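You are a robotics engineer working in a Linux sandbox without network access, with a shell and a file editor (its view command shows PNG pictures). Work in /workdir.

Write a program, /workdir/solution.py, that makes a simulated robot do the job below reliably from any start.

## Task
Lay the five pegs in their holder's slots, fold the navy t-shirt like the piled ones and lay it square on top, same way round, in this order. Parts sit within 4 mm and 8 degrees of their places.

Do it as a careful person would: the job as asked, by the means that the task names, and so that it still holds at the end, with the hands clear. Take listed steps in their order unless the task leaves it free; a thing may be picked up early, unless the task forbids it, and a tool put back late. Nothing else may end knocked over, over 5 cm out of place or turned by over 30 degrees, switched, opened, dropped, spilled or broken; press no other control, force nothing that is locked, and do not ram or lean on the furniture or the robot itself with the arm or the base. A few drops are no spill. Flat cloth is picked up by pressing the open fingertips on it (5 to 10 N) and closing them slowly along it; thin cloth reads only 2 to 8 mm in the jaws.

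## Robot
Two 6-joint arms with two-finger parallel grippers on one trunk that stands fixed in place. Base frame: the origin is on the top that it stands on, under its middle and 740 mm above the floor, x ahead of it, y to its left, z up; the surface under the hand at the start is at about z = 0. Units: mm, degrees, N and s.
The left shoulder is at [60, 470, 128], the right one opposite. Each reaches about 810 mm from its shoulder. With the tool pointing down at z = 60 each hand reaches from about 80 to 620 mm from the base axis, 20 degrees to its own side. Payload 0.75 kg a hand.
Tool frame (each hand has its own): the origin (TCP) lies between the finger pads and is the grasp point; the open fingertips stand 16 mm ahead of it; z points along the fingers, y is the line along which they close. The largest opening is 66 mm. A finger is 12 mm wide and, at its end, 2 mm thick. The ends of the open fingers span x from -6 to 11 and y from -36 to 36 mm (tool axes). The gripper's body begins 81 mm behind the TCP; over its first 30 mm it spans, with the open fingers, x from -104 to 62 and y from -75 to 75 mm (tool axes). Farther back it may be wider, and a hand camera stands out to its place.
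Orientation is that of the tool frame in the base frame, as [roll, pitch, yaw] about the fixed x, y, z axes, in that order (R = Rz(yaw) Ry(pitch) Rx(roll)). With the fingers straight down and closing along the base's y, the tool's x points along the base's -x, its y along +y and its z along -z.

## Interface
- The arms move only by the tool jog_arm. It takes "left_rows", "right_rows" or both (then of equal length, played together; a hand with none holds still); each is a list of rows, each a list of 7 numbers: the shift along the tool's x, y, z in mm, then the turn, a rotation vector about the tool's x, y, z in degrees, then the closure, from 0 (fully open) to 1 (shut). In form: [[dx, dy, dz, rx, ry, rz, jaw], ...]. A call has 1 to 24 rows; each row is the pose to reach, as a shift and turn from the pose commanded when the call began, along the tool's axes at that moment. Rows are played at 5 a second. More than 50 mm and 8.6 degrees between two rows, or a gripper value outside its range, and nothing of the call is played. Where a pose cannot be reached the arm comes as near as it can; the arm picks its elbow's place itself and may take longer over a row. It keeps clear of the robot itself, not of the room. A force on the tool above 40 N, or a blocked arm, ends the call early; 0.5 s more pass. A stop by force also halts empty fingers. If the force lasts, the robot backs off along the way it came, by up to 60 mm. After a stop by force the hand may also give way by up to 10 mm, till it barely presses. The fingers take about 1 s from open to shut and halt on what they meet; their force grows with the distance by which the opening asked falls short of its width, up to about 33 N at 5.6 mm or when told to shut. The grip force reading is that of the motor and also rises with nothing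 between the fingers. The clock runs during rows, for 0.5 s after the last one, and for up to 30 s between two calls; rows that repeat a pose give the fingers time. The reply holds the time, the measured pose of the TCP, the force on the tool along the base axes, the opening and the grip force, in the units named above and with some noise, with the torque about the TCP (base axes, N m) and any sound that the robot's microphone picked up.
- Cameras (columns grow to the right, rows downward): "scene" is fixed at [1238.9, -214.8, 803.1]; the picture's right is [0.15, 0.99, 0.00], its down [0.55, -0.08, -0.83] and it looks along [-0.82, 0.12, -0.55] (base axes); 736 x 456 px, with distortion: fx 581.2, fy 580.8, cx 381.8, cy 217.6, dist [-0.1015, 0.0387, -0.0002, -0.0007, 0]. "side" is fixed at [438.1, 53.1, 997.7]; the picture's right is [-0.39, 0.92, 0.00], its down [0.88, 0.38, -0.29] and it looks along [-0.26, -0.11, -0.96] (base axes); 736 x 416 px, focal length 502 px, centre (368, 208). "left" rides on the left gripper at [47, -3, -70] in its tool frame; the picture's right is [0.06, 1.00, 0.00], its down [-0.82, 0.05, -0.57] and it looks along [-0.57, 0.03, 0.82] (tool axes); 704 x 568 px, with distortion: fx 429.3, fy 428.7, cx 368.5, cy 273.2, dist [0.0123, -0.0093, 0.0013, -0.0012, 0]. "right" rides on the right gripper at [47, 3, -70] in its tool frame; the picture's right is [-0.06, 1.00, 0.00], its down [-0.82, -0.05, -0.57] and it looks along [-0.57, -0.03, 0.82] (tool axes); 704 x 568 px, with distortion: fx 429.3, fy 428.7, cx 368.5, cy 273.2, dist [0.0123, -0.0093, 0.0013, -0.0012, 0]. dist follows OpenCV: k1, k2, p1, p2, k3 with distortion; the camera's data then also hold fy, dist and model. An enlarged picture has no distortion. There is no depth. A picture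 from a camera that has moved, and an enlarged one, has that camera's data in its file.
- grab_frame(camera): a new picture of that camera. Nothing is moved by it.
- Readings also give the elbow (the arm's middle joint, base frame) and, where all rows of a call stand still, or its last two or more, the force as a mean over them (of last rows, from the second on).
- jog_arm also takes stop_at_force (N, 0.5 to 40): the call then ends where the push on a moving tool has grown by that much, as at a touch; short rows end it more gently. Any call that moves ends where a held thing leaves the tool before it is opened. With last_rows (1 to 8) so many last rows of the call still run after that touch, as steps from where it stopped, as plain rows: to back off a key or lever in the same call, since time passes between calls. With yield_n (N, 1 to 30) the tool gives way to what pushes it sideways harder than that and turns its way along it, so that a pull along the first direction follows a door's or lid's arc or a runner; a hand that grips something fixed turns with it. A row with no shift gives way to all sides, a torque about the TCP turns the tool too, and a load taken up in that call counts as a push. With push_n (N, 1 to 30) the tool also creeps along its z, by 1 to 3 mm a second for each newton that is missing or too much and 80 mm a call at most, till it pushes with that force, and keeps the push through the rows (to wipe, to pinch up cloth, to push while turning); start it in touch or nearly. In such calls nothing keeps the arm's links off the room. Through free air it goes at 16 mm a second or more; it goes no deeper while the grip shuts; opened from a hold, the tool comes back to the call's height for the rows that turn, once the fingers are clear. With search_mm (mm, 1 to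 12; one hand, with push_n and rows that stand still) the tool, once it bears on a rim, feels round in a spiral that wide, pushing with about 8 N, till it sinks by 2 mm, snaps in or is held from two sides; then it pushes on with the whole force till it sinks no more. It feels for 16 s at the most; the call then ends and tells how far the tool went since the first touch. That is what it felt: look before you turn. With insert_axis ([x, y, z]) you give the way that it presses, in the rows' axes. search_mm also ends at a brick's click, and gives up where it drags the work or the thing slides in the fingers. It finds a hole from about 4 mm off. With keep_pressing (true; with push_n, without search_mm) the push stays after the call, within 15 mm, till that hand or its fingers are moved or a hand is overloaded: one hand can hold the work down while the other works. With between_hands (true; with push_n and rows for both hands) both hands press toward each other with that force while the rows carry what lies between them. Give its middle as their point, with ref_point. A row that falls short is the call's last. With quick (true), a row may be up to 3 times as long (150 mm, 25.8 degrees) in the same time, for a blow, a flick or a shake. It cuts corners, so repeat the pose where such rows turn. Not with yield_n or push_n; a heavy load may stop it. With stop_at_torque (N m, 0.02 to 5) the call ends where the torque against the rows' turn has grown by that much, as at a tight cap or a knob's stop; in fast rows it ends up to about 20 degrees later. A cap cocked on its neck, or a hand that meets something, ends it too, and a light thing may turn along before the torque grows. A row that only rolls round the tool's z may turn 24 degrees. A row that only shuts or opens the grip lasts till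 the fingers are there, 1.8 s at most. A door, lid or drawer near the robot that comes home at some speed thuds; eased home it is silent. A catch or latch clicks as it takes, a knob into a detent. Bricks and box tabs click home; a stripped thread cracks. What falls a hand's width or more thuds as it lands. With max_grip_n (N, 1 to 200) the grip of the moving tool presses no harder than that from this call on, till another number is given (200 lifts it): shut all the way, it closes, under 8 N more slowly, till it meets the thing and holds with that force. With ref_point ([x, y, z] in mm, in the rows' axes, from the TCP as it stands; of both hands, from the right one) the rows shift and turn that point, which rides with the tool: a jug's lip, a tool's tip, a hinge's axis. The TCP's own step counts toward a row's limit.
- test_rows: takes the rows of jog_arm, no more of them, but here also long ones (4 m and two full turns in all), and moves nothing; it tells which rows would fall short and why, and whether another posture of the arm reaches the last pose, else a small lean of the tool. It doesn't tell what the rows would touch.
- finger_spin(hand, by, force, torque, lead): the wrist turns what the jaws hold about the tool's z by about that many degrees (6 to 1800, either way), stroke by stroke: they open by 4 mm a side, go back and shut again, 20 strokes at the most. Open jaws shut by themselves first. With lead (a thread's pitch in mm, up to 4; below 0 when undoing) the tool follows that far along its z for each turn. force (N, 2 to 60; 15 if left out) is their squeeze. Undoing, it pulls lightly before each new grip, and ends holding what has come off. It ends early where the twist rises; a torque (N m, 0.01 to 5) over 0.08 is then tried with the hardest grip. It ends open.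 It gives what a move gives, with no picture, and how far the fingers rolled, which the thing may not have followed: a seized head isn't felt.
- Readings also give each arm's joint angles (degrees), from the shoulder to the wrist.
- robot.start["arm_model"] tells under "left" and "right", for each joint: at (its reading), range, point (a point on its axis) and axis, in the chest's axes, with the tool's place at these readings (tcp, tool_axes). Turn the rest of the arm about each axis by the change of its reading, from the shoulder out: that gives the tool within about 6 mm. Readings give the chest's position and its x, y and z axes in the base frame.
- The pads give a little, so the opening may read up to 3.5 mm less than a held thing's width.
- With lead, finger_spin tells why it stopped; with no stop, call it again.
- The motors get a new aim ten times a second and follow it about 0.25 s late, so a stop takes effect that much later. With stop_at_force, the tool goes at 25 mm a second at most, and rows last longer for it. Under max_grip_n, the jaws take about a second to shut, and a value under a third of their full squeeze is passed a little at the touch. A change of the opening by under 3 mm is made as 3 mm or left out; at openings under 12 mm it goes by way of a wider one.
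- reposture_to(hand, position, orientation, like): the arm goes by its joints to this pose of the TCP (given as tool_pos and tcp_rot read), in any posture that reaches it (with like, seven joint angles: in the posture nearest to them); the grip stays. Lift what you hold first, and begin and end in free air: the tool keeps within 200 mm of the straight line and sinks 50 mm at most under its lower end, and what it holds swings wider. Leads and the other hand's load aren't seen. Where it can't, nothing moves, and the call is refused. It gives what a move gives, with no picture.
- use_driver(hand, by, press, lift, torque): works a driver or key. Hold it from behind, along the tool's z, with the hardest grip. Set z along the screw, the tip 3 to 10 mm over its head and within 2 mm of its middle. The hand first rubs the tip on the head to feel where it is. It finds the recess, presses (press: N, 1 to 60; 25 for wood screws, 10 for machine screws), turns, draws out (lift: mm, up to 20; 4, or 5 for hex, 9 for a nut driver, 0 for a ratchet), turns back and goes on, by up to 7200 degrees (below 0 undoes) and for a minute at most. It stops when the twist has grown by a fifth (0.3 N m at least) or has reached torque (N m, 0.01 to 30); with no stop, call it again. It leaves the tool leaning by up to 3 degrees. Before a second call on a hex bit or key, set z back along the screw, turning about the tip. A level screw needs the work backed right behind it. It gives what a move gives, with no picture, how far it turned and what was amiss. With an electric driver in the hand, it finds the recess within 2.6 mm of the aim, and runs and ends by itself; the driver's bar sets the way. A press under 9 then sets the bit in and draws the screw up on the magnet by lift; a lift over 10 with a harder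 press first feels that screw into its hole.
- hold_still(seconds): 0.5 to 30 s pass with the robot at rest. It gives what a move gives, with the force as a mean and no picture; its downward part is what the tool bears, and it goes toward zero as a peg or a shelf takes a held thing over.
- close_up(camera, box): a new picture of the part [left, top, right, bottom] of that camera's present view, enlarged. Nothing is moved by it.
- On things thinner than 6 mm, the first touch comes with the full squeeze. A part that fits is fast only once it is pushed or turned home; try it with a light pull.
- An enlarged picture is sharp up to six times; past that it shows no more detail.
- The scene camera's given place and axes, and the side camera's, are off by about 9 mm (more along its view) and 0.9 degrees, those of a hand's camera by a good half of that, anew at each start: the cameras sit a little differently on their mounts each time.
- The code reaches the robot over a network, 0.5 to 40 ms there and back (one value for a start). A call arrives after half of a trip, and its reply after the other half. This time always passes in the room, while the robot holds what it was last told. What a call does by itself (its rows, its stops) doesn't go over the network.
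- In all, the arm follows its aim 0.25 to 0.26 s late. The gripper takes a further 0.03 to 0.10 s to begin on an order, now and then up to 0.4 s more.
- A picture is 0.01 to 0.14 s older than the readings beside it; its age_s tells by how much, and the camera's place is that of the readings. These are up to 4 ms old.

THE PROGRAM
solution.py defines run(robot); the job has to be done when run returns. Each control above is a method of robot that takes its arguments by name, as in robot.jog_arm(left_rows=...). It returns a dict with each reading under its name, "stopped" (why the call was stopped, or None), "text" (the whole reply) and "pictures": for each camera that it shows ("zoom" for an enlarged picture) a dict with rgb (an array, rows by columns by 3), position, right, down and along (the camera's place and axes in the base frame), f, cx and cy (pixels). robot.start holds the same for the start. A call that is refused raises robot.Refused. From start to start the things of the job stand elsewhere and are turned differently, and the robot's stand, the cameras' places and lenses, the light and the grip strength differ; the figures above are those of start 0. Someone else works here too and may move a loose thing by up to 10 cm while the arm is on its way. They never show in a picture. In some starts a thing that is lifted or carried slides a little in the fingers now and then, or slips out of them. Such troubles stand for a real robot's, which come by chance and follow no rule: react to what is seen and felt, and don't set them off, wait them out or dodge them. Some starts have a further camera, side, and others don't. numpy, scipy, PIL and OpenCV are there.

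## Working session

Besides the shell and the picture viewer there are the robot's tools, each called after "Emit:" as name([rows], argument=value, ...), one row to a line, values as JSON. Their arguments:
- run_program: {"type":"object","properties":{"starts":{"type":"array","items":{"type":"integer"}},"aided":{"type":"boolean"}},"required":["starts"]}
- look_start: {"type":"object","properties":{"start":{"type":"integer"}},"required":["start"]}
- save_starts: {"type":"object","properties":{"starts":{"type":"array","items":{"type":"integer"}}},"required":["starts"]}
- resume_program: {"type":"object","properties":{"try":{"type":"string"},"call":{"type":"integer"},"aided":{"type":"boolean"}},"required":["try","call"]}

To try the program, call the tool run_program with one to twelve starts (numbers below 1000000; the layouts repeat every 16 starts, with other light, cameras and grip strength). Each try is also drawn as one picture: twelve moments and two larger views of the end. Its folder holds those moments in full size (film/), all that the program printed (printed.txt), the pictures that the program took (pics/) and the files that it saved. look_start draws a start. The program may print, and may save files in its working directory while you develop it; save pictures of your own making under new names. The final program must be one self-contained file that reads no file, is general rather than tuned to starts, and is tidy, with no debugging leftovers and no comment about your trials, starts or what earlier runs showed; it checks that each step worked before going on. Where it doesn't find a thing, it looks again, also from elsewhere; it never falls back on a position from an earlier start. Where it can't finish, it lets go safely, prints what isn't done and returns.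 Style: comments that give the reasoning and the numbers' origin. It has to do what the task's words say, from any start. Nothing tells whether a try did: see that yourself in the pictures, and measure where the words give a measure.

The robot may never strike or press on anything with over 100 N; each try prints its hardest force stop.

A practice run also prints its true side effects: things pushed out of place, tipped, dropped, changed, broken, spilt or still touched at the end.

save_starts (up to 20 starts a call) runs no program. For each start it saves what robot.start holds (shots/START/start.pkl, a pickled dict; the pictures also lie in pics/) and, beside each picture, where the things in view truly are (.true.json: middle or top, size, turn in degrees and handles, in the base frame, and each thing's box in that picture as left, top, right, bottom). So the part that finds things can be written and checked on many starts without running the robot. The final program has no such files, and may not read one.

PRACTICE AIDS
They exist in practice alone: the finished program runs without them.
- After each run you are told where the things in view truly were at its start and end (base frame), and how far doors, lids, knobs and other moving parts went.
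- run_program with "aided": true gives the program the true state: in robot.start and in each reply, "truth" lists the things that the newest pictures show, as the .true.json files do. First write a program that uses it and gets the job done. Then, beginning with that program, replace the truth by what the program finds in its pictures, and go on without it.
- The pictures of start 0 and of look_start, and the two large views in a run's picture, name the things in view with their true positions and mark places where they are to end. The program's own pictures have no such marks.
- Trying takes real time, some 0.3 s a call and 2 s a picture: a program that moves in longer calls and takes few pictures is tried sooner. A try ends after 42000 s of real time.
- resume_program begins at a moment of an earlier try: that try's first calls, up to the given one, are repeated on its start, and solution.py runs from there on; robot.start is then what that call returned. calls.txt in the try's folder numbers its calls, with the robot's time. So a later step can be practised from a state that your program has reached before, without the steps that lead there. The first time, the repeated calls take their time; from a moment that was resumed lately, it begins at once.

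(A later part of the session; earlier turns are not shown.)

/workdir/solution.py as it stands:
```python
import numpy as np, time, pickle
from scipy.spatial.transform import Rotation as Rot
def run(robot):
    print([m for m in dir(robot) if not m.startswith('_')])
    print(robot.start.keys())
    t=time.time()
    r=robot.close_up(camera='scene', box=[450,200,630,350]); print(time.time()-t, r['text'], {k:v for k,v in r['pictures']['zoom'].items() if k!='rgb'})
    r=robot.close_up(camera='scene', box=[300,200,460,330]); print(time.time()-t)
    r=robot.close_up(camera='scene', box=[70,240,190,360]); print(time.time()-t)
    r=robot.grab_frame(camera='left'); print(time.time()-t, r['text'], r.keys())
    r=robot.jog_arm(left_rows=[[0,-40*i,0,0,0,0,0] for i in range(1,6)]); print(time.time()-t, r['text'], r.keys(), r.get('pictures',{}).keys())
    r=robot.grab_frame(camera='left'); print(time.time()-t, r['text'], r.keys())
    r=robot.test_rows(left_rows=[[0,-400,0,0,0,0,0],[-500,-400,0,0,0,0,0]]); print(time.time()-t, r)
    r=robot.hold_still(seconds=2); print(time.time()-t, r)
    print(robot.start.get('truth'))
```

View /workdir/runs/002_start13/film.png

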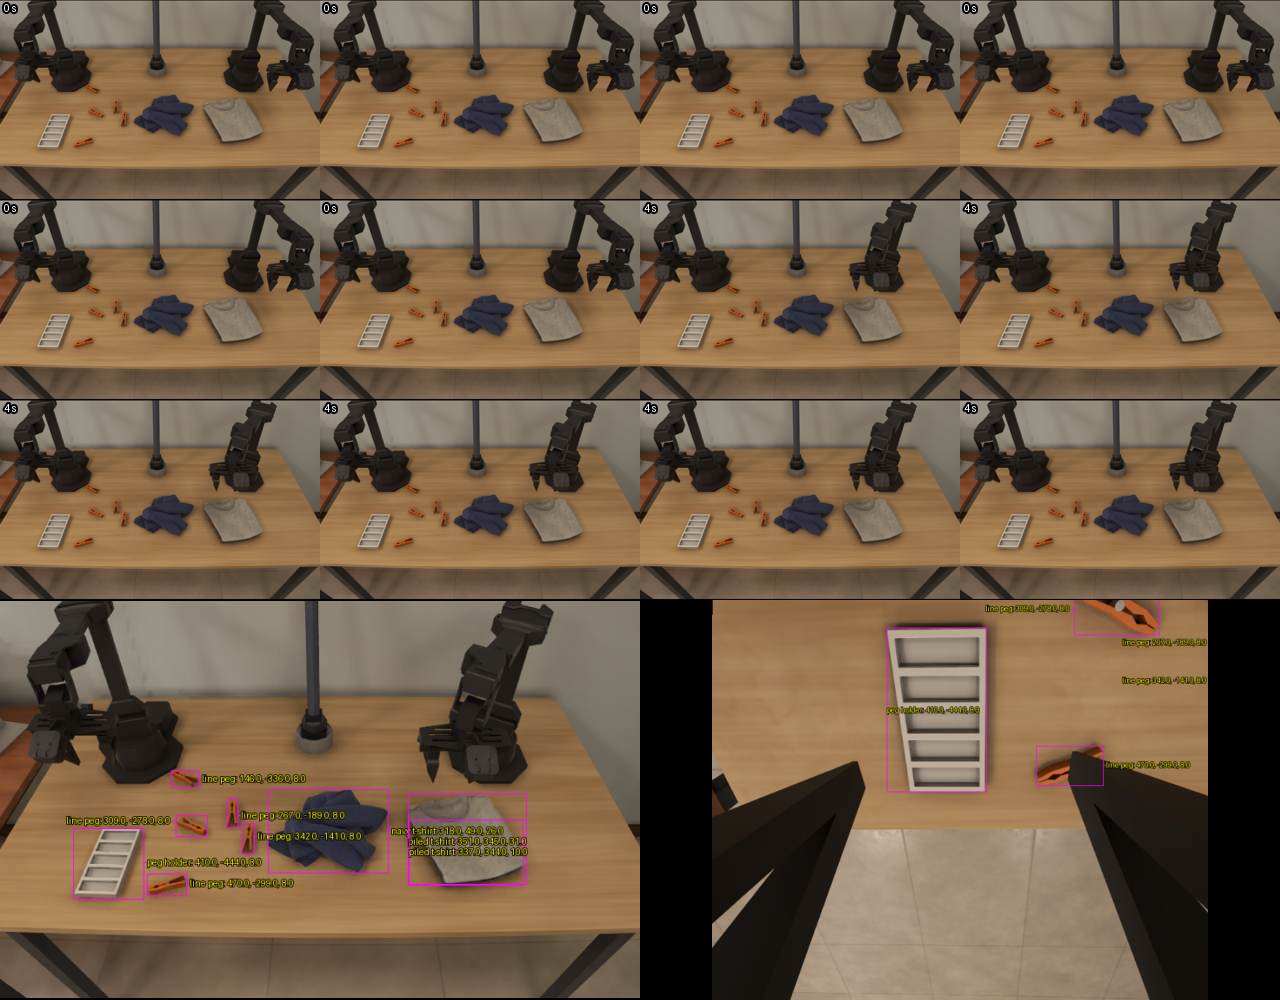

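```bash
cd /workdir; python3 -c "
import cv2, numpy as np
ims=[cv2.imread(f'runs/002_start13/pics/{n}.png') for n in ['001_zoom','002_zoom','003_zoom','006_left']]
print([i.shape for i in ims])
W=np.zeros((1200,1450,3),np.uint8)
for im,(y,x) in zip(ims,[(0,0),(0,720),(600,0),(600,720)]):
    W[y:y+im.shape[0],x:x+im.shape[1]]=im
cv2.imwrite('v/a.png',W)
"
```

```text
[(454, 736, 3), (454, 736, 3), (454, 736, 3), (568, 704, 3)]Traceback (most recent call last):
  File "<string>", line 7, in <module>
    W[y:y+im.shape[0],x:x+im.shape[1]]=im
    ~^^^^^^^^^^^^^^^^^^^^^^^^^^^^^^^^^
ValueError: could not broadcast input array from shape (454,736,3) into shape (454,730,3)
```

View /workdir/v/a.png

```text
The path /workdir/v/a.png does not exist. Please provide a valid path.
```

```bash
cd /workdir; mkdir -p tools; cat > tools/mont.py <<'EOF'
#!/usr/bin/env python3
"""mont.py out cols width files..."""
import sys, cv2, numpy as np, os
def mont(ims, cols, w, labels=None):
    out=[]
    for k,im in enumerate(ims):
        im=cv2.resize(im,(w,int(round(im.shape[0]*w/im.shape[1]))),interpolation=cv2.INTER_AREA)
        if labels: cv2.putText(im,labels[k],(4,16),0,0.5,(0,0,0),3); cv2.putText(im,labels[k],(4,16),0,0.5,(0,255,255),1)
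        out.append(im)
    rows=[]
    for i in range(0,len(out),cols):
        r=out[i:i+cols]; h=max(x.shape[0] for x in r)
        R=np.zeros((h,w*cols,3),np.uint8)
        for j,x in enumerate(r): R[:x.shape[0],j*w:(j+1)*w]=x
        rows.append(R)
    return np.vstack(rows)
if __name__=='__main__':
    fs=sys.argv[4:]
    cv2.imwrite(sys.argv[1],mont([cv2.imread(f) for f in fs],int(sys.argv[2]),int(sys.argv[3]),[os.path.basename(f)[:-4] for f in fs]))
EOF
chmod +x tools/mont.py; tools/mont.py v/a.png 2 736 runs/002_start13/pics/00{1_zoom,2_zoom,3_zoom,6_left}.png
```

```text
(no output)
```

View /workdir/v/a.png

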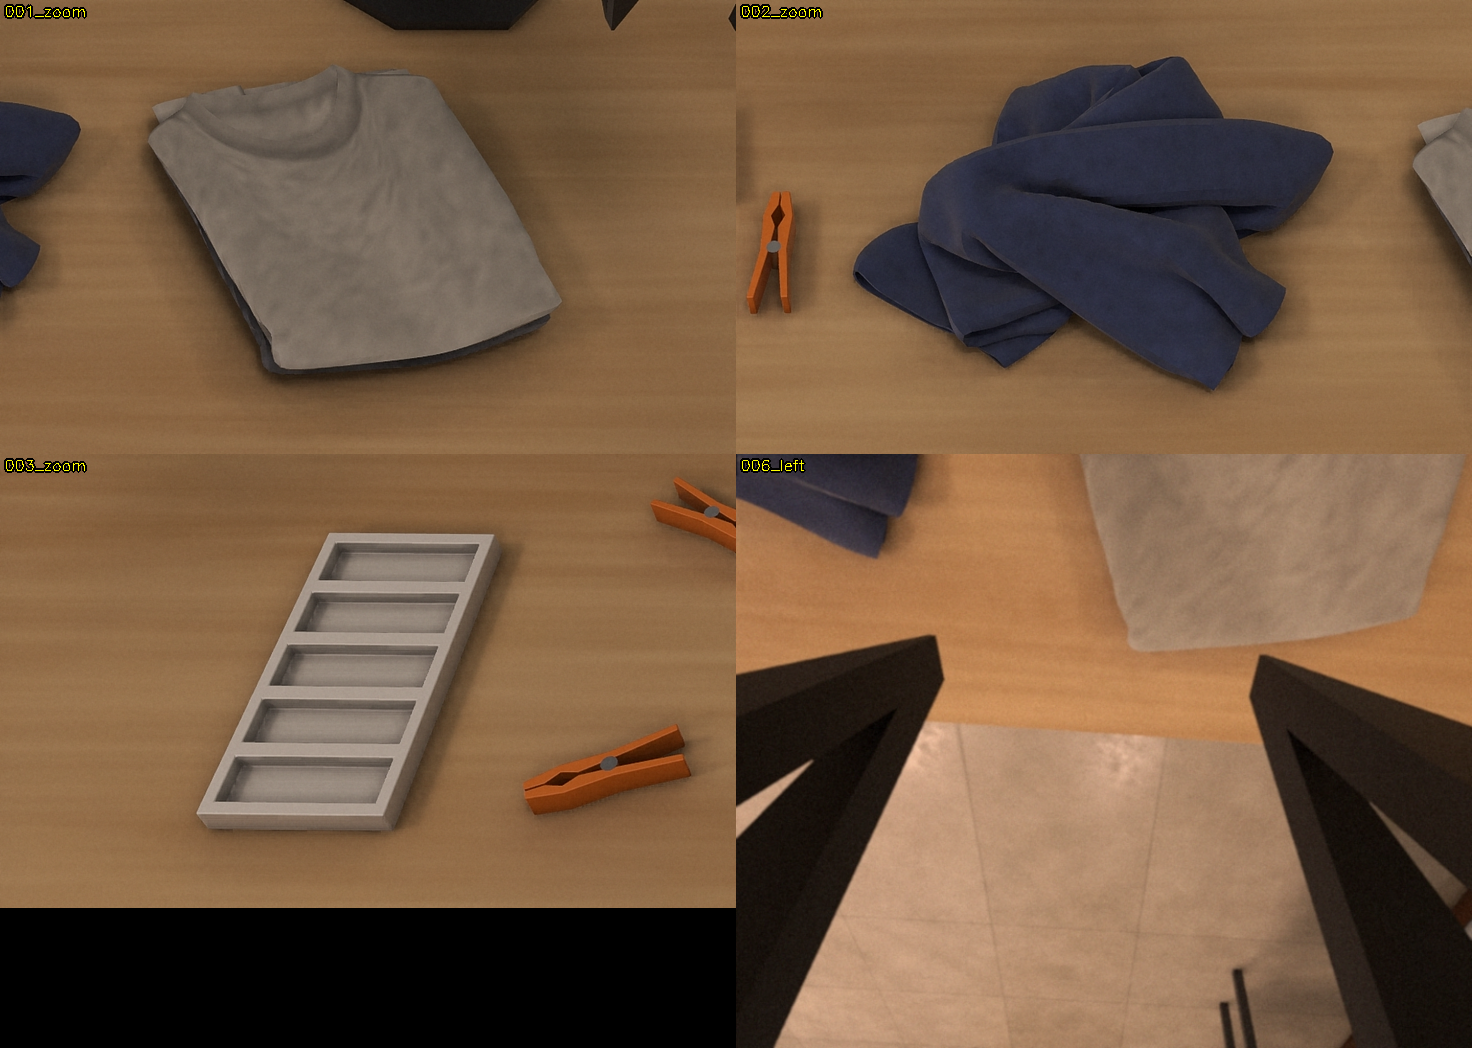

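```bash
cd /workdir; mkdir -p src exp
cat > src/x_base.py <<'EOF'
import numpy as np, cv2, time, pickle, json
from scipy.spatial.transform import Rotation as Rot, Slerp
np.set_printoptions(precision=1, suppress=True, linewidth=200)
DOWN=np.diag([-1.,1,-1])
def rz(a): return Rot.from_euler('z',a,degrees=True).as_matrix()
def rv(v): return Rot.from_rotvec(np.asarray(v,float),degrees=True).as_matrix()
def tool(yaw=0,lean=0,toward=0):
    """fingers down, turned by yaw, then leaned so that the fingers point toward the compass angle"""
    t=np.radians(toward)
    return rv(lean*np.array([np.sin(t),-np.cos(t),0]))@rz(yaw)@DOWN
class Bot:
    def __init__(s,robot):
        s.robot=robot; s.r=robot.start; s.cmd={}; s.jaw={}; s.n=0; s.t0=time.time(); s.truth=robot.start.get('truth')
        for h in ('left','right'):
            p,R=s.pose(h); s.cmd[h]=(p+[0,0,6],R); s.jaw[h]=0. if s.r[h+'_grip_width']>20 else 1.
    def pose(s,h): return np.array(s.r[h+'_tool_pos'],float),Rot.from_euler('xyz',s.r[h+'_tcp_rot'],degrees=True).as_matrix()
    def save(s): pickle.dump((s.cmd,s.jaw),open('state.pkl','wb'))
    def move(s,left=None,right=None,step=45,turn=8,**kw):
        """each: list of (pos,R,jaw) waypoints (None keeps)"""
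        ways={h:(w if isinstance(w,list) else [w]) for h,w in (('left',left),('right',right)) if w is not None}
        n=max(len(w) for w in ways.values())
        seq={h:[] for h in ways}; cur={h:(*s.cmd[h],s.jaw[h]) for h in ways}
        for i in range(n):
            nxt={}; k=1
            for h,w in ways.items():
                t=w[i] if i<len(w) else (None,None,None)
                t=tuple(t)+(None,)*(3-len(t))
                nxt[h]=tuple(c if v is None else (np.array(v,float) if j<2 else v) for j,(c,v) in enumerate(zip(cur[h],t)))
                k=max(k,int(np.ceil(np.linalg.norm(nxt[h][0]-cur[h][0])/step)),int(np.ceil(np.degrees(Rot.from_matrix(cur[h][1].T@nxt[h][1]).magnitude())/turn)))
                if len(t)>3: k=max(k,t[3])
            for h in ways:
                a,b=cur[h],nxt[h]; w=Rot.from_matrix(a[1].T@b[1]).as_rotvec()
                for j in range(1,k+1):
                    u=j/k; seq[h].append((a[0]+u*(b[0]-a[0]),a[1]@Rot.from_rotvec(u*w).as_matrix(),a[2]+u*(b[2]-a[2])))
            cur={h:nxt[h][:3] for h in ways}
        N=len(next(iter(seq.values())))
        for i in range(0,N,20):
            args={}
            for h in ways:
                p,R=s.cmd[h]
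                args[h+'_rows']=[[*map(float,R.T@(q-p)),*map(float,Rot.from_matrix(R.T@Q).as_rotvec(degrees=True)),float(np.clip(j,0,1))] for q,Q,j in seq[h][i:i+20]]
            s.r=s.robot.jog_arm(**args,**kw); s.n+=1
            for h in ways:
                q,Q,j=seq[h][i:i+20][-1]; s.cmd[h]=(q,Q); s.jaw[h]=j
            extra=[l for l in s.r['text'].split('\n') if not l.startswith(('clock','left_','right_','chest','left joints','right joints'))]
            if s.r['stopped'] or extra: print('   STOP',s.r['stopped'],extra)
            if s.r['stopped'] or 'push_n' in kw:
                for h in ways: s.cmd[h]=(s.pose(h)[0]+[0,0,4],s.cmd[h][1])
                if s.r['stopped']: break
        for h in ways: s.show(h)
        return s.r
    def show(s,h):
        p,R=s.pose(h); c,C=s.cmd[h]
        print(f"#{s.n} t={s.r['clock']} w={time.time()-s.t0:.0f} {h[0]} p={p} err={p-c} rot={Rot.from_matrix(R@C.T).as_rotvec(degrees=True)} F={np.array(s.r[h+'_ft_force'])} w={s.r[h+'_grip_width']} g={s.r[h+'_finger_force']}")
    def snap(s,*cams):
        out=[]
        for c in cams:
            r=s.robot.grab_frame(camera=c); s.n+=1; out.append(r['pictures'][c])
            if r.get('truth'): s.truth=r['truth']
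        t=s.thing('navy t-shirt')
        if t: print('   shirt',t.get('own_corners'),t.get('neck'),t.get('lies_open'),t.get('top_z'))
        return out
    def thing(s,name):
        for t in s.truth or []:
            if t['name']==name: return t
EOF
cat > exp/e1.py <<'EOF'
def run(robot):
    b=Bot(robot)
    c=np.array(b.thing('navy t-shirt')['centre'])
    b.move(left=([330,20,200],tool(-60)))
    b.snap('left','scene')
    b.move(left=([330,20,45],None))
    b.snap('left','scene')
    b.move(left=(None,None,1.,6))
    b.snap('left')
    b.move(left=([330,20,250],None))
    b.snap('scene','side')
    b.move(left=([330,60,450],tool(-60,45,-60)))
    b.snap('scene','side')
    b.move(left=([330,60,600],tool(-60,90,-60)))
    b.snap('scene','side')
    b.move(right=([330,-350,300],tool(90,45,90)))
    b.snap('right','left','scene')
    b.save()
EOF
cat src/x_base.py exp/e1.py > solution.py
```

```text
(no output)
```

Emit:
run_program(starts=[13], aided=true)

```text
start 13: the program ran to its end; ended at 17 s after 21 calls; force stops 0; side effects: ft tee is still touched; picture: runs/003_start13/film.png
truly, at the start (base frame, mm): peg holder middle [410.0, -444.0, 8.0], turned -91.0 degrees; line peg middle [470.0, -299.0, 8.0], turned -68.0 degrees; line peg middle [342.0, -141.0, 8.0], turned -179.0 degrees; line peg middle [146.0, -336.0, 8.0], turned -119.0 degrees; line peg middle [267.0, -189.0, 8.0], turned -172.0 degrees; line peg middle [309.0, -278.0, 8.0], turned 62.0 degrees; navy t-shirt middle [318.0, 49.0, 26.0], its own corners (two of the hem, then the upper outer ends) [[368.0, 82.0, 6.0], [351.0, 31.0, 2.0], [302.0, 80.0, 1.0], [346.0, -94.0, 7.0]], the middle of its top edge [286.0, 4.0, 2.0], 20% lying open; piled t-shirt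 middle [351.0, 345.0, 31.0], turned 104.0 degrees; piled t-shirt middle [337.0, 344.0, 10.0], turned 101.0 degrees
truly, at the end (base frame, mm): peg holder middle [410.0, -444.0, 8.0], turned -91.0 degrees; line peg middle [470.0, -299.0, 8.0], turned -68.0 degrees; line peg middle [342.0, -141.0, 8.0], turned -179.0 degrees; line peg middle [146.0, -336.0, 8.0], turned -119.0 degrees; line peg middle [267.0, -189.0, 8.0], turned -172.0 degrees; line peg middle [309.0, -278.0, 8.0], turned 62.0 degrees; navy t-shirt middle [340.0, 39.0, 495.0], its own corners (two of the hem, then the upper outer ends) [[380.0, -7.0, 434.0], [327.0, -12.0, 379.0], [329.0, 84.0, 292.0], [343.0, -33.0, 554.0]], the middle of its top edge [329.0, -21.0, 413.0], 9% lying open
#1 t=2.8 w=2 l p=[327.4  22.7 187.8] err=[ -2.6   2.7 -12.2] rot=[ 1.1 -0.4  0.4] F=[-2.4  5.8 -2.4] w=65.9 g=0.0
   shirt [[368.0, 82.0, 6.0], [351.0, 31.0, 2.0], [302.0, 80.0, 1.0], [346.0, -94.0, 7.0]] [286.0, 4.0, 2.0] 0.2 80.0
#4 t=4.1 w=7 l p=[330.3  19.4  40.6] err=[ 0.3 -0.6 -4.4] rot=[ 0.8 -0.7 -0. ] F=[-0.6 -0.7  1.6] w=65.9 g=0.1
   shirt [[368.0, 82.0, 5.0], [347.0, 31.0, 2.0], [302.0, 80.0, 1.0], [348.0, -93.0, 8.0]] [286.0, 4.0, 2.0] 0.21 80.0
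#7 t=8.0 w=47 l p=[332.1  21.9  36.3] err=[ 2.1  1.9 -8.7] rot=[ 1.1 -0.7  0.1] F=[0.7 0.4 1.7] w=7.9 g=19.8
   shirt [[367.0, 78.0, 6.0], [341.0, 31.0, 1.0], [302.0, 80.0, 1.0], [348.0, -92.0, 11.0]] [286.0, 3.0, 2.0] 0.2 79.0
   STOP None ['left hand out of reach, approached as far as the arm can: row 5 (row 5: the arm is stretched; short by 10.0 mm and 0.0 degrees)']
#9 t=9.6 w=71 l p=[331.3  23.5 225.6] err=[  1.3   3.5 -24.4] rot=[ 1.7 -0.3  0.6] F=[-1.7  2.6 -1.8] w=7.9 g=20.0
   shirt [[331.0, 66.0, 106.0], [315.0, 51.0, 66.0], [279.0, 87.0, 17.0], [318.0, -57.0, 150.0]] [262.0, 38.0, 94.0] 0.12 275.0
#12 t=11.5 w=94 l p=[328.5  53.9 423. ] err=[ -1.5  -6.1 -27. ] rot=[2.1 0.2 0.3] F=[ 1.4 -3.8  0.7] w=7.9 g=19.3
   shirt [[353.0, 39.0, 273.0], [323.0, 60.0, 222.0], [294.0, 116.0, 168.0], [319.0, -21.0, 359.0]] [266.0, 39.0, 253.0] 0.12 475.0
#15 t=13.5 w=123 l p=[327.8  50.8 572.7] err=[ -2.2  -9.2 -27.3] rot=[ 1.9  0.2 -0.1] F=[ 2.4 -2.3  3.3] w=7.9 g=19.8
   shirt [[379.0, -8.0, 434.0], [324.0, -13.0, 379.0], [325.0, 86.0, 292.0], [342.0, -34.0, 554.0]] [328.0, -21.0, 414.0] 0.09 634.0
#18 t=16.7 w=161 r p=[ 328.2 -349.2  293.9] err=[-1.8  0.8 -6.1] rot=[-0.3 -0.1 -0.1] F=[-0.6  0.9 -0.6] w=65.9 g=0.1
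   shirt [[380.0, -7.0, 434.0], [327.0, -12.0, 379.0], [329.0, 84.0, 292.0], [343.0, -33.0, 554.0]] [329.0, -21.0, 413.0] 0.09 634.0
```

```bash
cd /workdir; ls runs/003_start13/pics/*.png; tools/mont.py v/a.png 3 640 runs/003_start13/pics/{002_left,005_left,008_left,010_scene,013_scene,016_scene,017_side,019_right,020_left}.png
```

```text
runs/003_start13/pics/000_left.png
runs/003_start13/pics/000_right.png
runs/003_start13/pics/000_scene.png
runs/003_start13/pics/000_side.png
runs/003_start13/pics/002_left.png
runs/003_start13/pics/003_scene.png
runs/003_start13/pics/005_left.png
runs/003_start13/pics/006_scene.png
runs/003_start13/pics/008_left.png
runs/003_start13/pics/011_scene.png
runs/003_start13/pics/012_side.png
runs/003_start13/pics/014_scene.png
runs/003_start13/pics/015_side.png
runs/003_start13/pics/017_scene.png
runs/003_start13/pics/018_side.png
runs/003_start13/pics/020_right.png
runs/003_start13/pics/021_left.png
runs/003_start13/pics/022_scene.png
[ WARN:0@0.050] global loadsave.cpp:275 findDecoder imread_('runs/003_start13/pics/010_scene.png'): can't open/read file: check file path/integrity
[ WARN:0@0.050] global loadsave.cpp:275 findDecoder imread_('runs/003_start13/pics/013_scene.png'): can't open/read file: check file path/integrity
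[ WARN:0@0.050] global loadsave.cpp:275 findDecoder imread_('runs/003_start13/pics/016_scene.png'): can't open/read file: check file path/integrity
[ WARN:0@0.050] global loadsave.cpp:275 findDecoder imread_('runs/003_start13/pics/017_side.png'): can't open/read file: check file path/integrity
[ WARN:0@0.050] global loadsave.cpp:275 findDecoder imread_('runs/003_start13/pics/019_right.png'): can't open/read file: check file path/integrity
[ WARN:0@0.050] global loadsave.cpp:275 findDecoder imread_('runs/003_start13/pics/020_left.png'): can't open/read file: check file path/integrity
Traceback (most recent call last):
  File "/workdir/tools/mont.py", line 19, in <module>
    cv2.imwrite(sys.argv[1],mont([cv2.imread(f) for f in fs],int(sys.argv[2]),int(sys.argv[3]),[os.path.basename(f)[:-4] for f in fs]))
                            ~~~~^^^^^^^^^^^^^^^^^^^^^^^^^^^^^^^^^^^^^^^^^^^^^^^^^^^^^^^^^^^^^^^^^^^^^^^^^^^^^^^^^^^^^^^^^^^^^^^^^^^^^^
  File "/workdir/tools/mont.py", line 7, in mont
    im=cv2.resize(im,(w,int(round(im.shape[0]*w/im.shape[1]))),interpolation=cv2.INTER_AREA)
                                  ^^^^^^^^
AttributeError: 'NoneType' object has no attribute 'shape'
```

View /workdir/v/a.png

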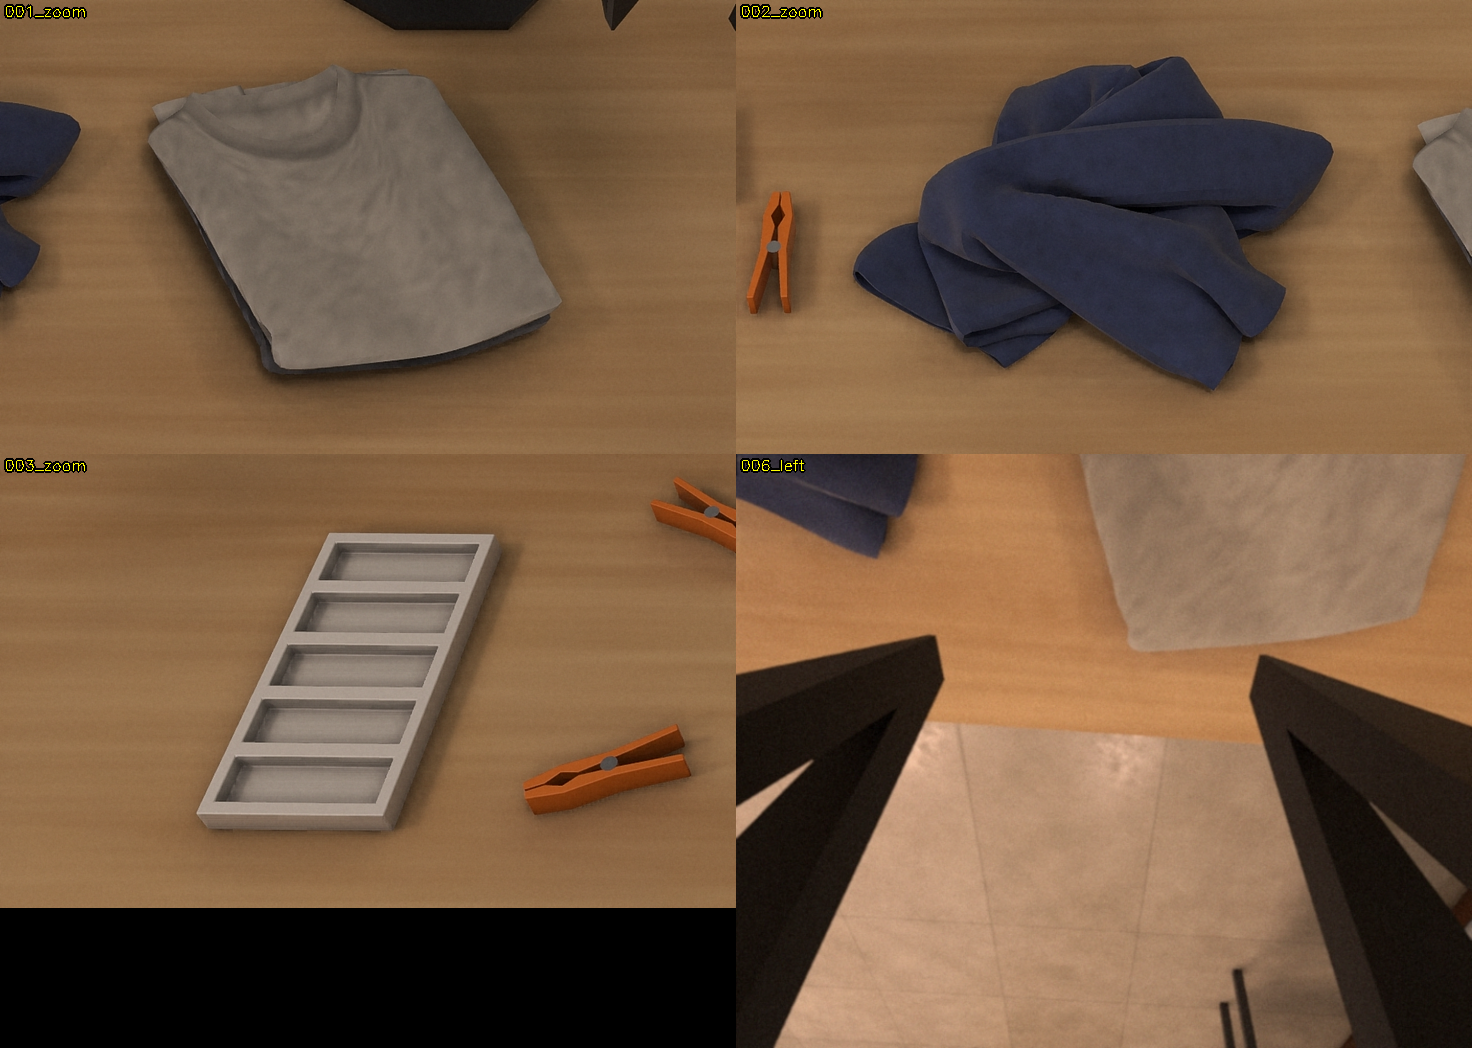

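```bash
cd /workdir; rm v/a.png; tools/mont.py v/a.png 3 560 runs/003_start13/pics/{002_left,005_left,008_left,011_scene,014_scene,017_scene,018_side,020_right,021_left}.png; cat runs/003_start13/calls.txt | tr '\n' ';'
```

```text
1 2.8 s jog_arm;2 2.8 s grab_frame;3 2.8 s grab_frame;4 4.1 s jog_arm;5 4.1 s grab_frame;6 4.2 s grab_frame;7 8.0 s jog_arm;8 8.0 s grab_frame;9 9.6 s jog_arm;10 9.6 s grab_frame;11 9.6 s grab_frame;12 11.5 s jog_arm;13 11.5 s grab_frame;14 11.5 s grab_frame;15 13.5 s jog_arm;16 13.5 s grab_frame;17 13.6 s grab_frame;18 16.7 s jog_arm;19 16.7 s grab_frame;20 16.7 s grab_frame;21 16.7 s grab_frame;
```

View /workdir/v/a.png

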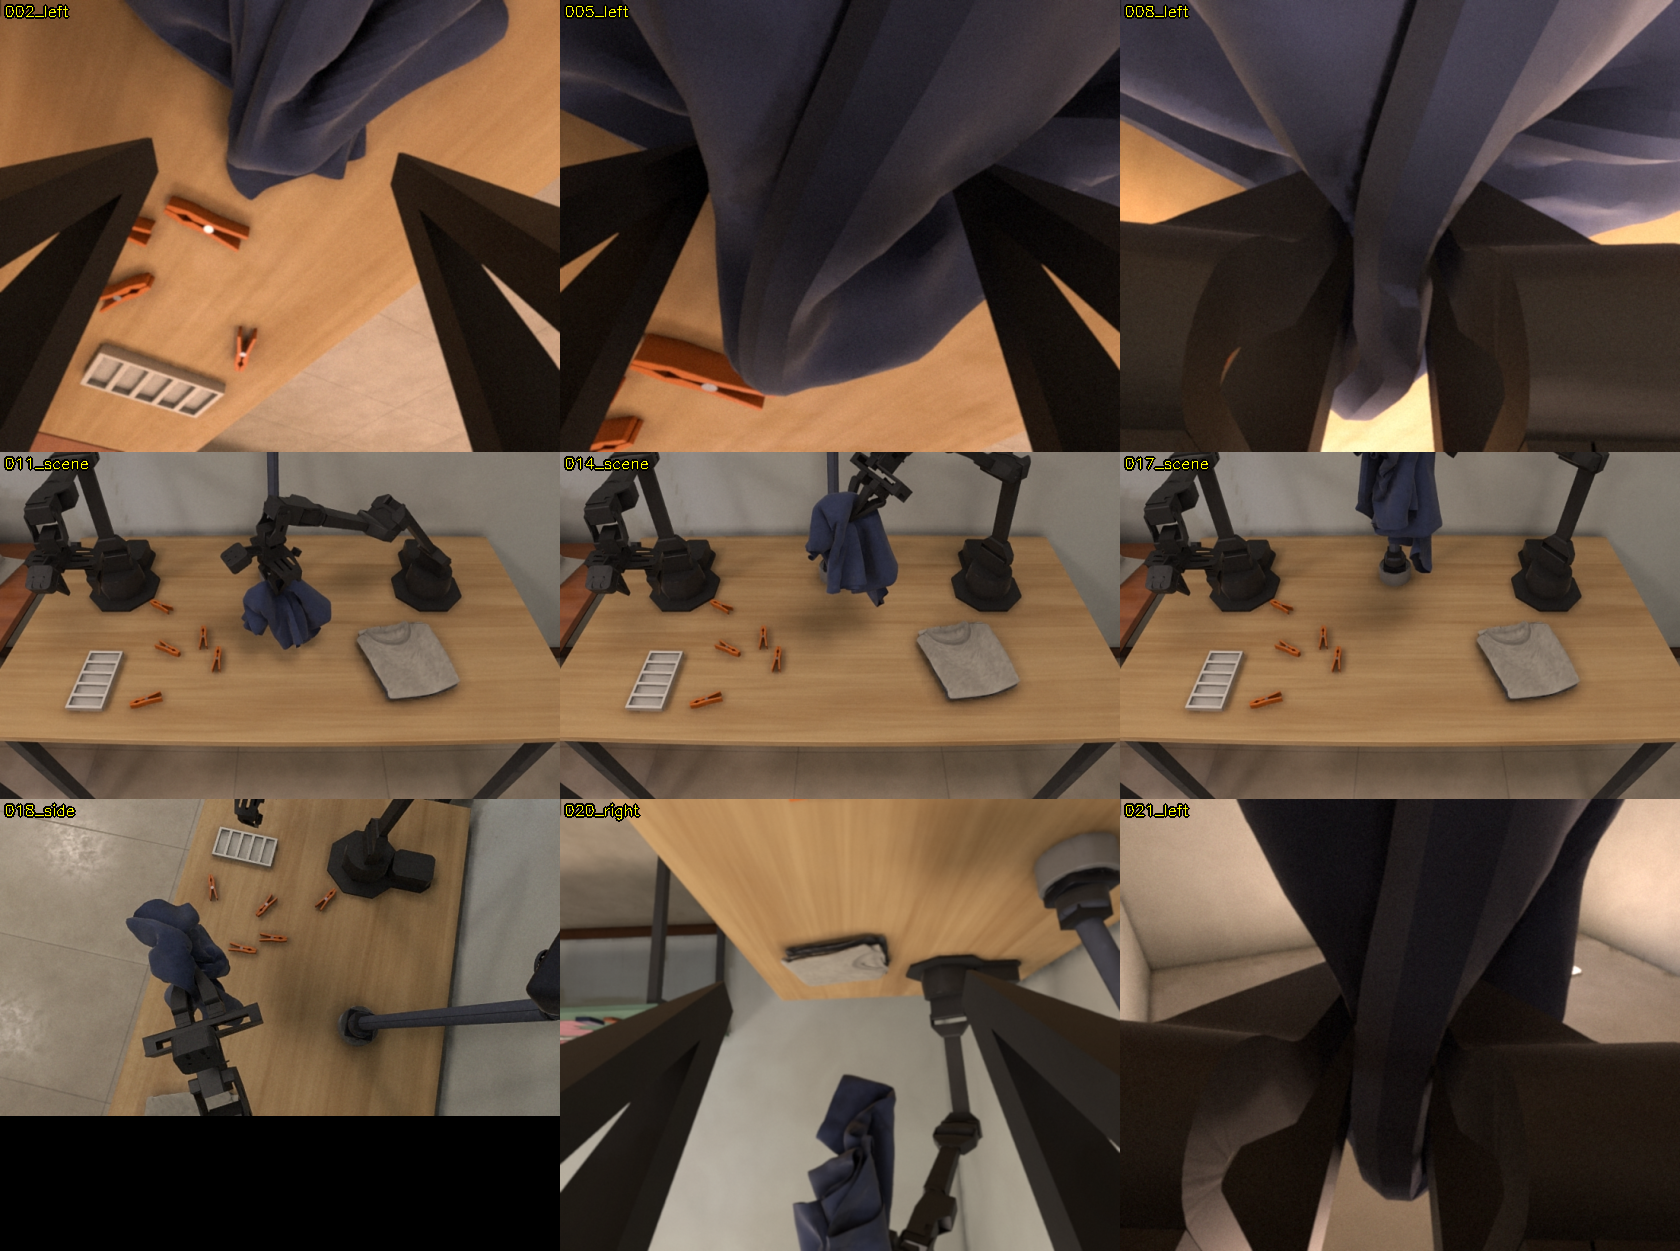

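```bash
cd /workdir
cat > tools/ortho.py <<'EOF'
import cv2, numpy as np, json, pickle
def project(p,P):
    d=P-np.array(p['position']); z=d@np.array(p['along']); x=d@np.array(p['right'])/z; y=d@np.array(p['down'])/z
    if 'dist' in p:
        k1,k2,p1,p2,k3=p['dist']; r=x*x+y*y; g=1+k1*r+k2*r*r
        x,y=x*g+2*p1*x*y+p2*(r+2*x*x), y*g+p1*(r+2*y*y)+2*p2*x*y
    u=p['f']*x+p['cx']; v=p.get('fy',p['f'])*y+p['cy']
    return np.where(z>0,u,-1),np.where(z>0,v,-1)
def ortho(p,im,x0=-200,x1=700,y0=-700,y1=900,s=4,z=0):
    X,Y=np.meshgrid(np.arange(x0,x1,s),np.arange(y0,y1,s),indexing='ij')
    u,v=project(p,np.dstack([X,Y,np.full(X.shape,z)]).astype(float))
    return cv2.remap(im,u.astype('f4'),v.astype('f4'),cv2.INTER_LINEAR)
def load(f):
    return json.load(open(f[:-4]+'.json')),cv2.imread(f)
EOF
python3 - <<'EOF'
import sys; sys.path.insert(0,'tools')
from ortho import *; from mont import mont
ims=[]
for i in range(16):
    p,im=load(f'shots/{i}/pics/000_scene.png'); o=ortho(p,im)
    p,im=load(f'shots/{i}/pics/000_side.png'); o2=ortho(p,im)
    m=o.sum(2)==0; o[m]=o2[m]
    for x in range(0,700,200): cv2.line(o,(0,(x+200)//4),(400,(x+200)//4),(255,255,255),1)
    for y in range(-600,900,200): cv2.line(o,((y+700)//4,0),((y+700)//4,225),(255,255,255) if y else (0,255,0),1)
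    ims.append(o)
    pl=[]
    for c in ('scene','side','left','right'):
        for t in json.load(open(f'shots/{i}/pics/000_{c}.true.json'))['things']:
            e=(t['name'],t['centre'],t.get('yaw'))
            if t['name'] not in('line peg','navy t-shirt') and e not in pl: pl.append(e)
    print(i,pl)
cv2.imwrite('v/a.png',mont(ims,4,400,[str(i) for i in range(16)]))
EOF
```

```text
0 [('peg holder', [325.0, -342.0, 8.0], -177.0)]
1 [('peg holder', [268.0, -224.0, 8.0], 96.0)]
2 [('peg holder', [372.0, -128.0, 8.0], -8.0)]
3 [('peg holder', [198.0, -179.0, 8.0], -139.0), ('piled t-shirt', [309.0, 539.0, 31.0], 83.0)]
4 [('peg holder', [442.0, -390.0, 8.0], 133.0), ('piled t-shirt', [252.0, 294.0, 31.0], 101.0), ('piled t-shirt', [238.0, 293.0, 10.0], 98.0)]
5 [('peg holder', [322.0, -246.0, 8.0], 167.0)]
6 [('peg holder', [275.0, -200.0, 8.0], -81.0)]
7 [('peg holder', [289.0, -337.0, 8.0], 85.0)]
8 [('peg holder', [375.0, -324.0, 8.0], 176.0)]
9 [('peg holder', [435.0, -227.0, 8.0], 77.0)]
10 [('peg holder', [342.0, -311.0, 8.0], -73.0)]
11 [('peg holder', [288.0, -412.0, 8.0], -102.0)]
12 [('peg holder', [286.0, -221.0, 8.0], 95.0)]
13 [('peg holder', [410.0, -444.0, 8.0], -91.0), ('piled t-shirt', [351.0, 345.0, 31.0], 104.0), ('piled t-shirt', [337.0, 344.0, 10.0], 101.0)]
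14 [('peg holder', [409.0, -296.0, 8.0], 41.0)]
15 [('peg holder', [254.0, -193.0, 8.0], 97.0)]
```

View /workdir/v/a.png

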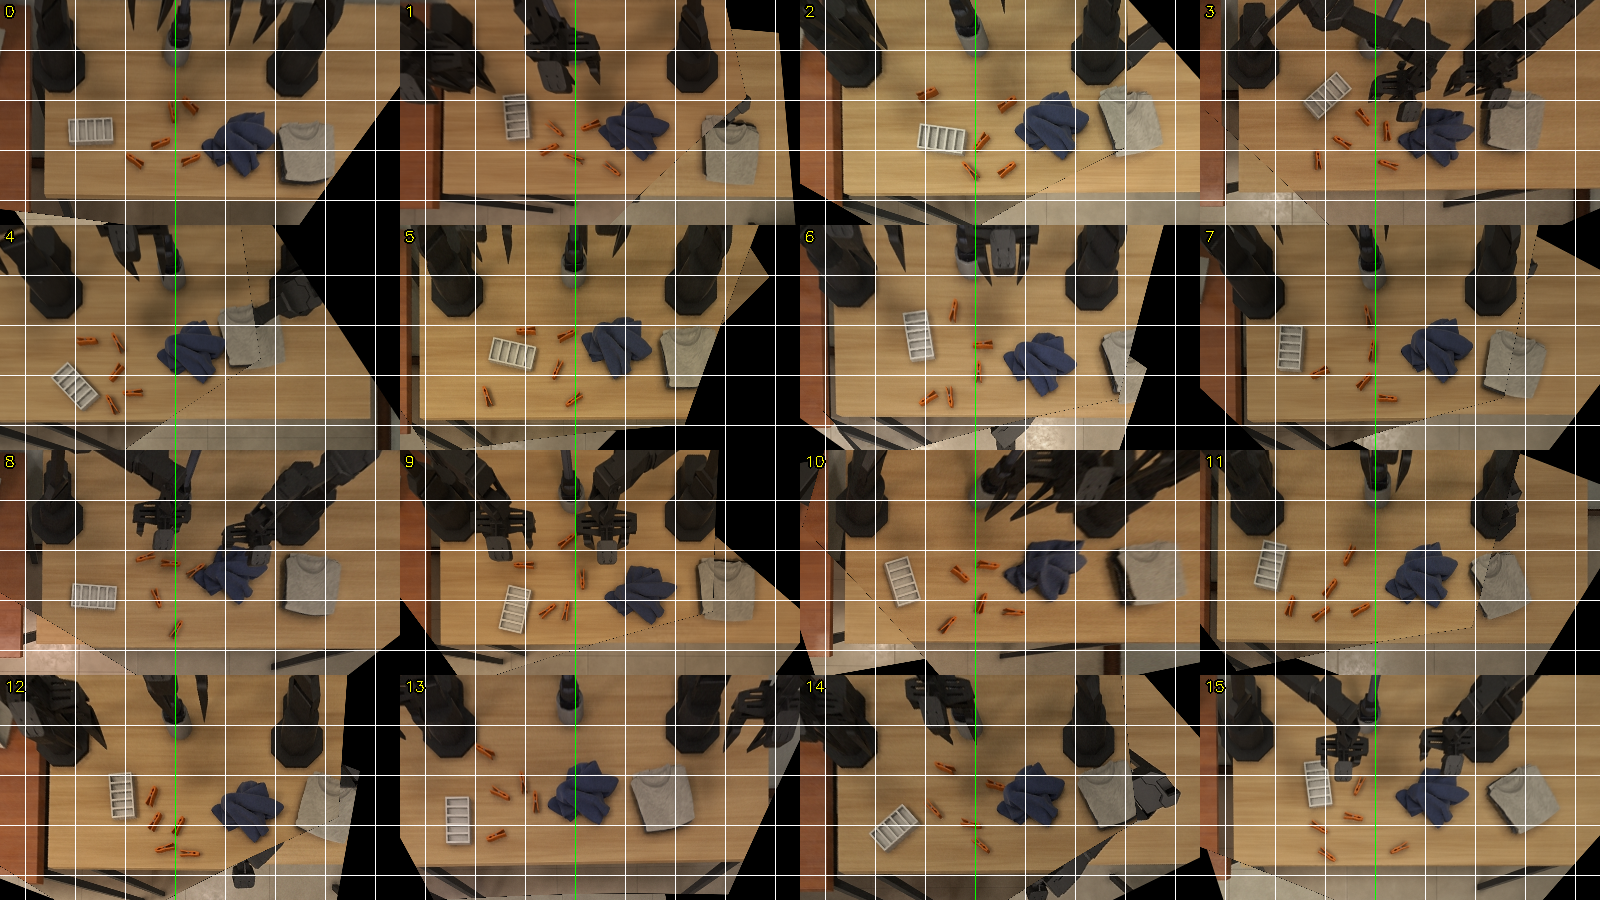

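```bash
cd /workdir
cat >> src/x_base.py <<'EOF'
SH={'left':np.array([60.,470,128]),'right':np.array([60.,-470,128])}
def azim(h,p): d=np.asarray(p)[:2]-SH[h][:2]; return np.degrees(np.arctan2(d[1],d[0]))
def wrap(a): return (a+180)%360-180
def radial(h,p,lean=0,yaw=None,lim=580):
    a=azim(h,p)
    for l in np.arange(lean,125,2.):
        R=tool(a if yaw is None else yaw,l,a)
        w=np.asarray(p)-199.7*R[:,2]-SH[h]; d=np.linalg.norm(w)
        if d<lim:
            el=np.degrees(np.arctan2(w[2],np.hypot(*w[:2]))); fore=90-el+np.degrees(np.arccos(d/606))
            if 180-l-fore<120: return R
    return R
def level(h,p,yaw,lim=580):
    """closing line level and across yaw; leaned about it as far as needed"""
    a=azim(h,p); yaw=a+(yaw-a+90)%180-90
    for l in np.arange(0,60,2.):
        R=tool(yaw,l,yaw)
        if np.linalg.norm(np.asarray(p)-199.7*R[:,2]-SH[h])<lim: break
    return R
def settle(b,h,p,R=None,tol=2.5):
    for i in range(2):
        e=np.asarray(p)-b.pose(h)[0]
        if np.linalg.norm(e)<tol: break
        b.move(**{h:(b.cmd[h][0]+e,None)})
def pinch(b,h,p,yaw,z=0,opening=45,push=7,look=True):
    R=level(h,[p[0],p[1],z+70],yaw); tip=np.array([p[0],p[1],z]); t=tip-16*R[:,2]; j=1-opening/66
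    b.move(**{h:[(t+[0,0,70],R,j),(t+[0,0,16],R)]})
    e=t+[0,0,14]-b.pose(h)[0]
    b.move(**{h:[(b.cmd[h][0]+e+[0,0,-16],R,j,2)]})
    if look: b.snap(h)
    b.move(**{h:[(None,None,j,2),(None,None,1.,6),(None,None,1.,2)]},push_n=push)
    if look: b.snap(h)
EOF
cat > exp/e2.py <<'EOF'
def run(robot):
    b=Bot(robot)
    s=b.thing('navy t-shirt'); c=np.array(s['centre']); tip=np.array(s['own_corners'][3])
    d=(c-tip)[:2]; d/=np.linalg.norm(d); g=tip[:2]+22*d
    yaw=np.degrees(np.arctan2(d[1],d[0]))
    h='left' if tip[1]>0 else 'right'; o='right' if h=='left' else 'left'; sg=1 if h=='left' else -1
    b.move(**{h:([g[0],g[1],200],level(h,[*g,200],yaw)),o:([330,-sg*350,280],tool(0))})
    b.snap(h)
    pinch(b,h,g,yaw)
    P=[[c[0],c[1],250],[330,sg*120,500],[330,sg*120,720]]
    b.move(**{h:[(p,radial(h,p,l)) for p,l in zip(P,(20,60,100))],o:([300,-sg*300,250],tool(sg*80,60,sg*80))})
    b.snap('scene',o,'side')
    b.save()
EOF
cat src/x_base.py exp/e2.py > solution.py
```

```text
(no output)
```

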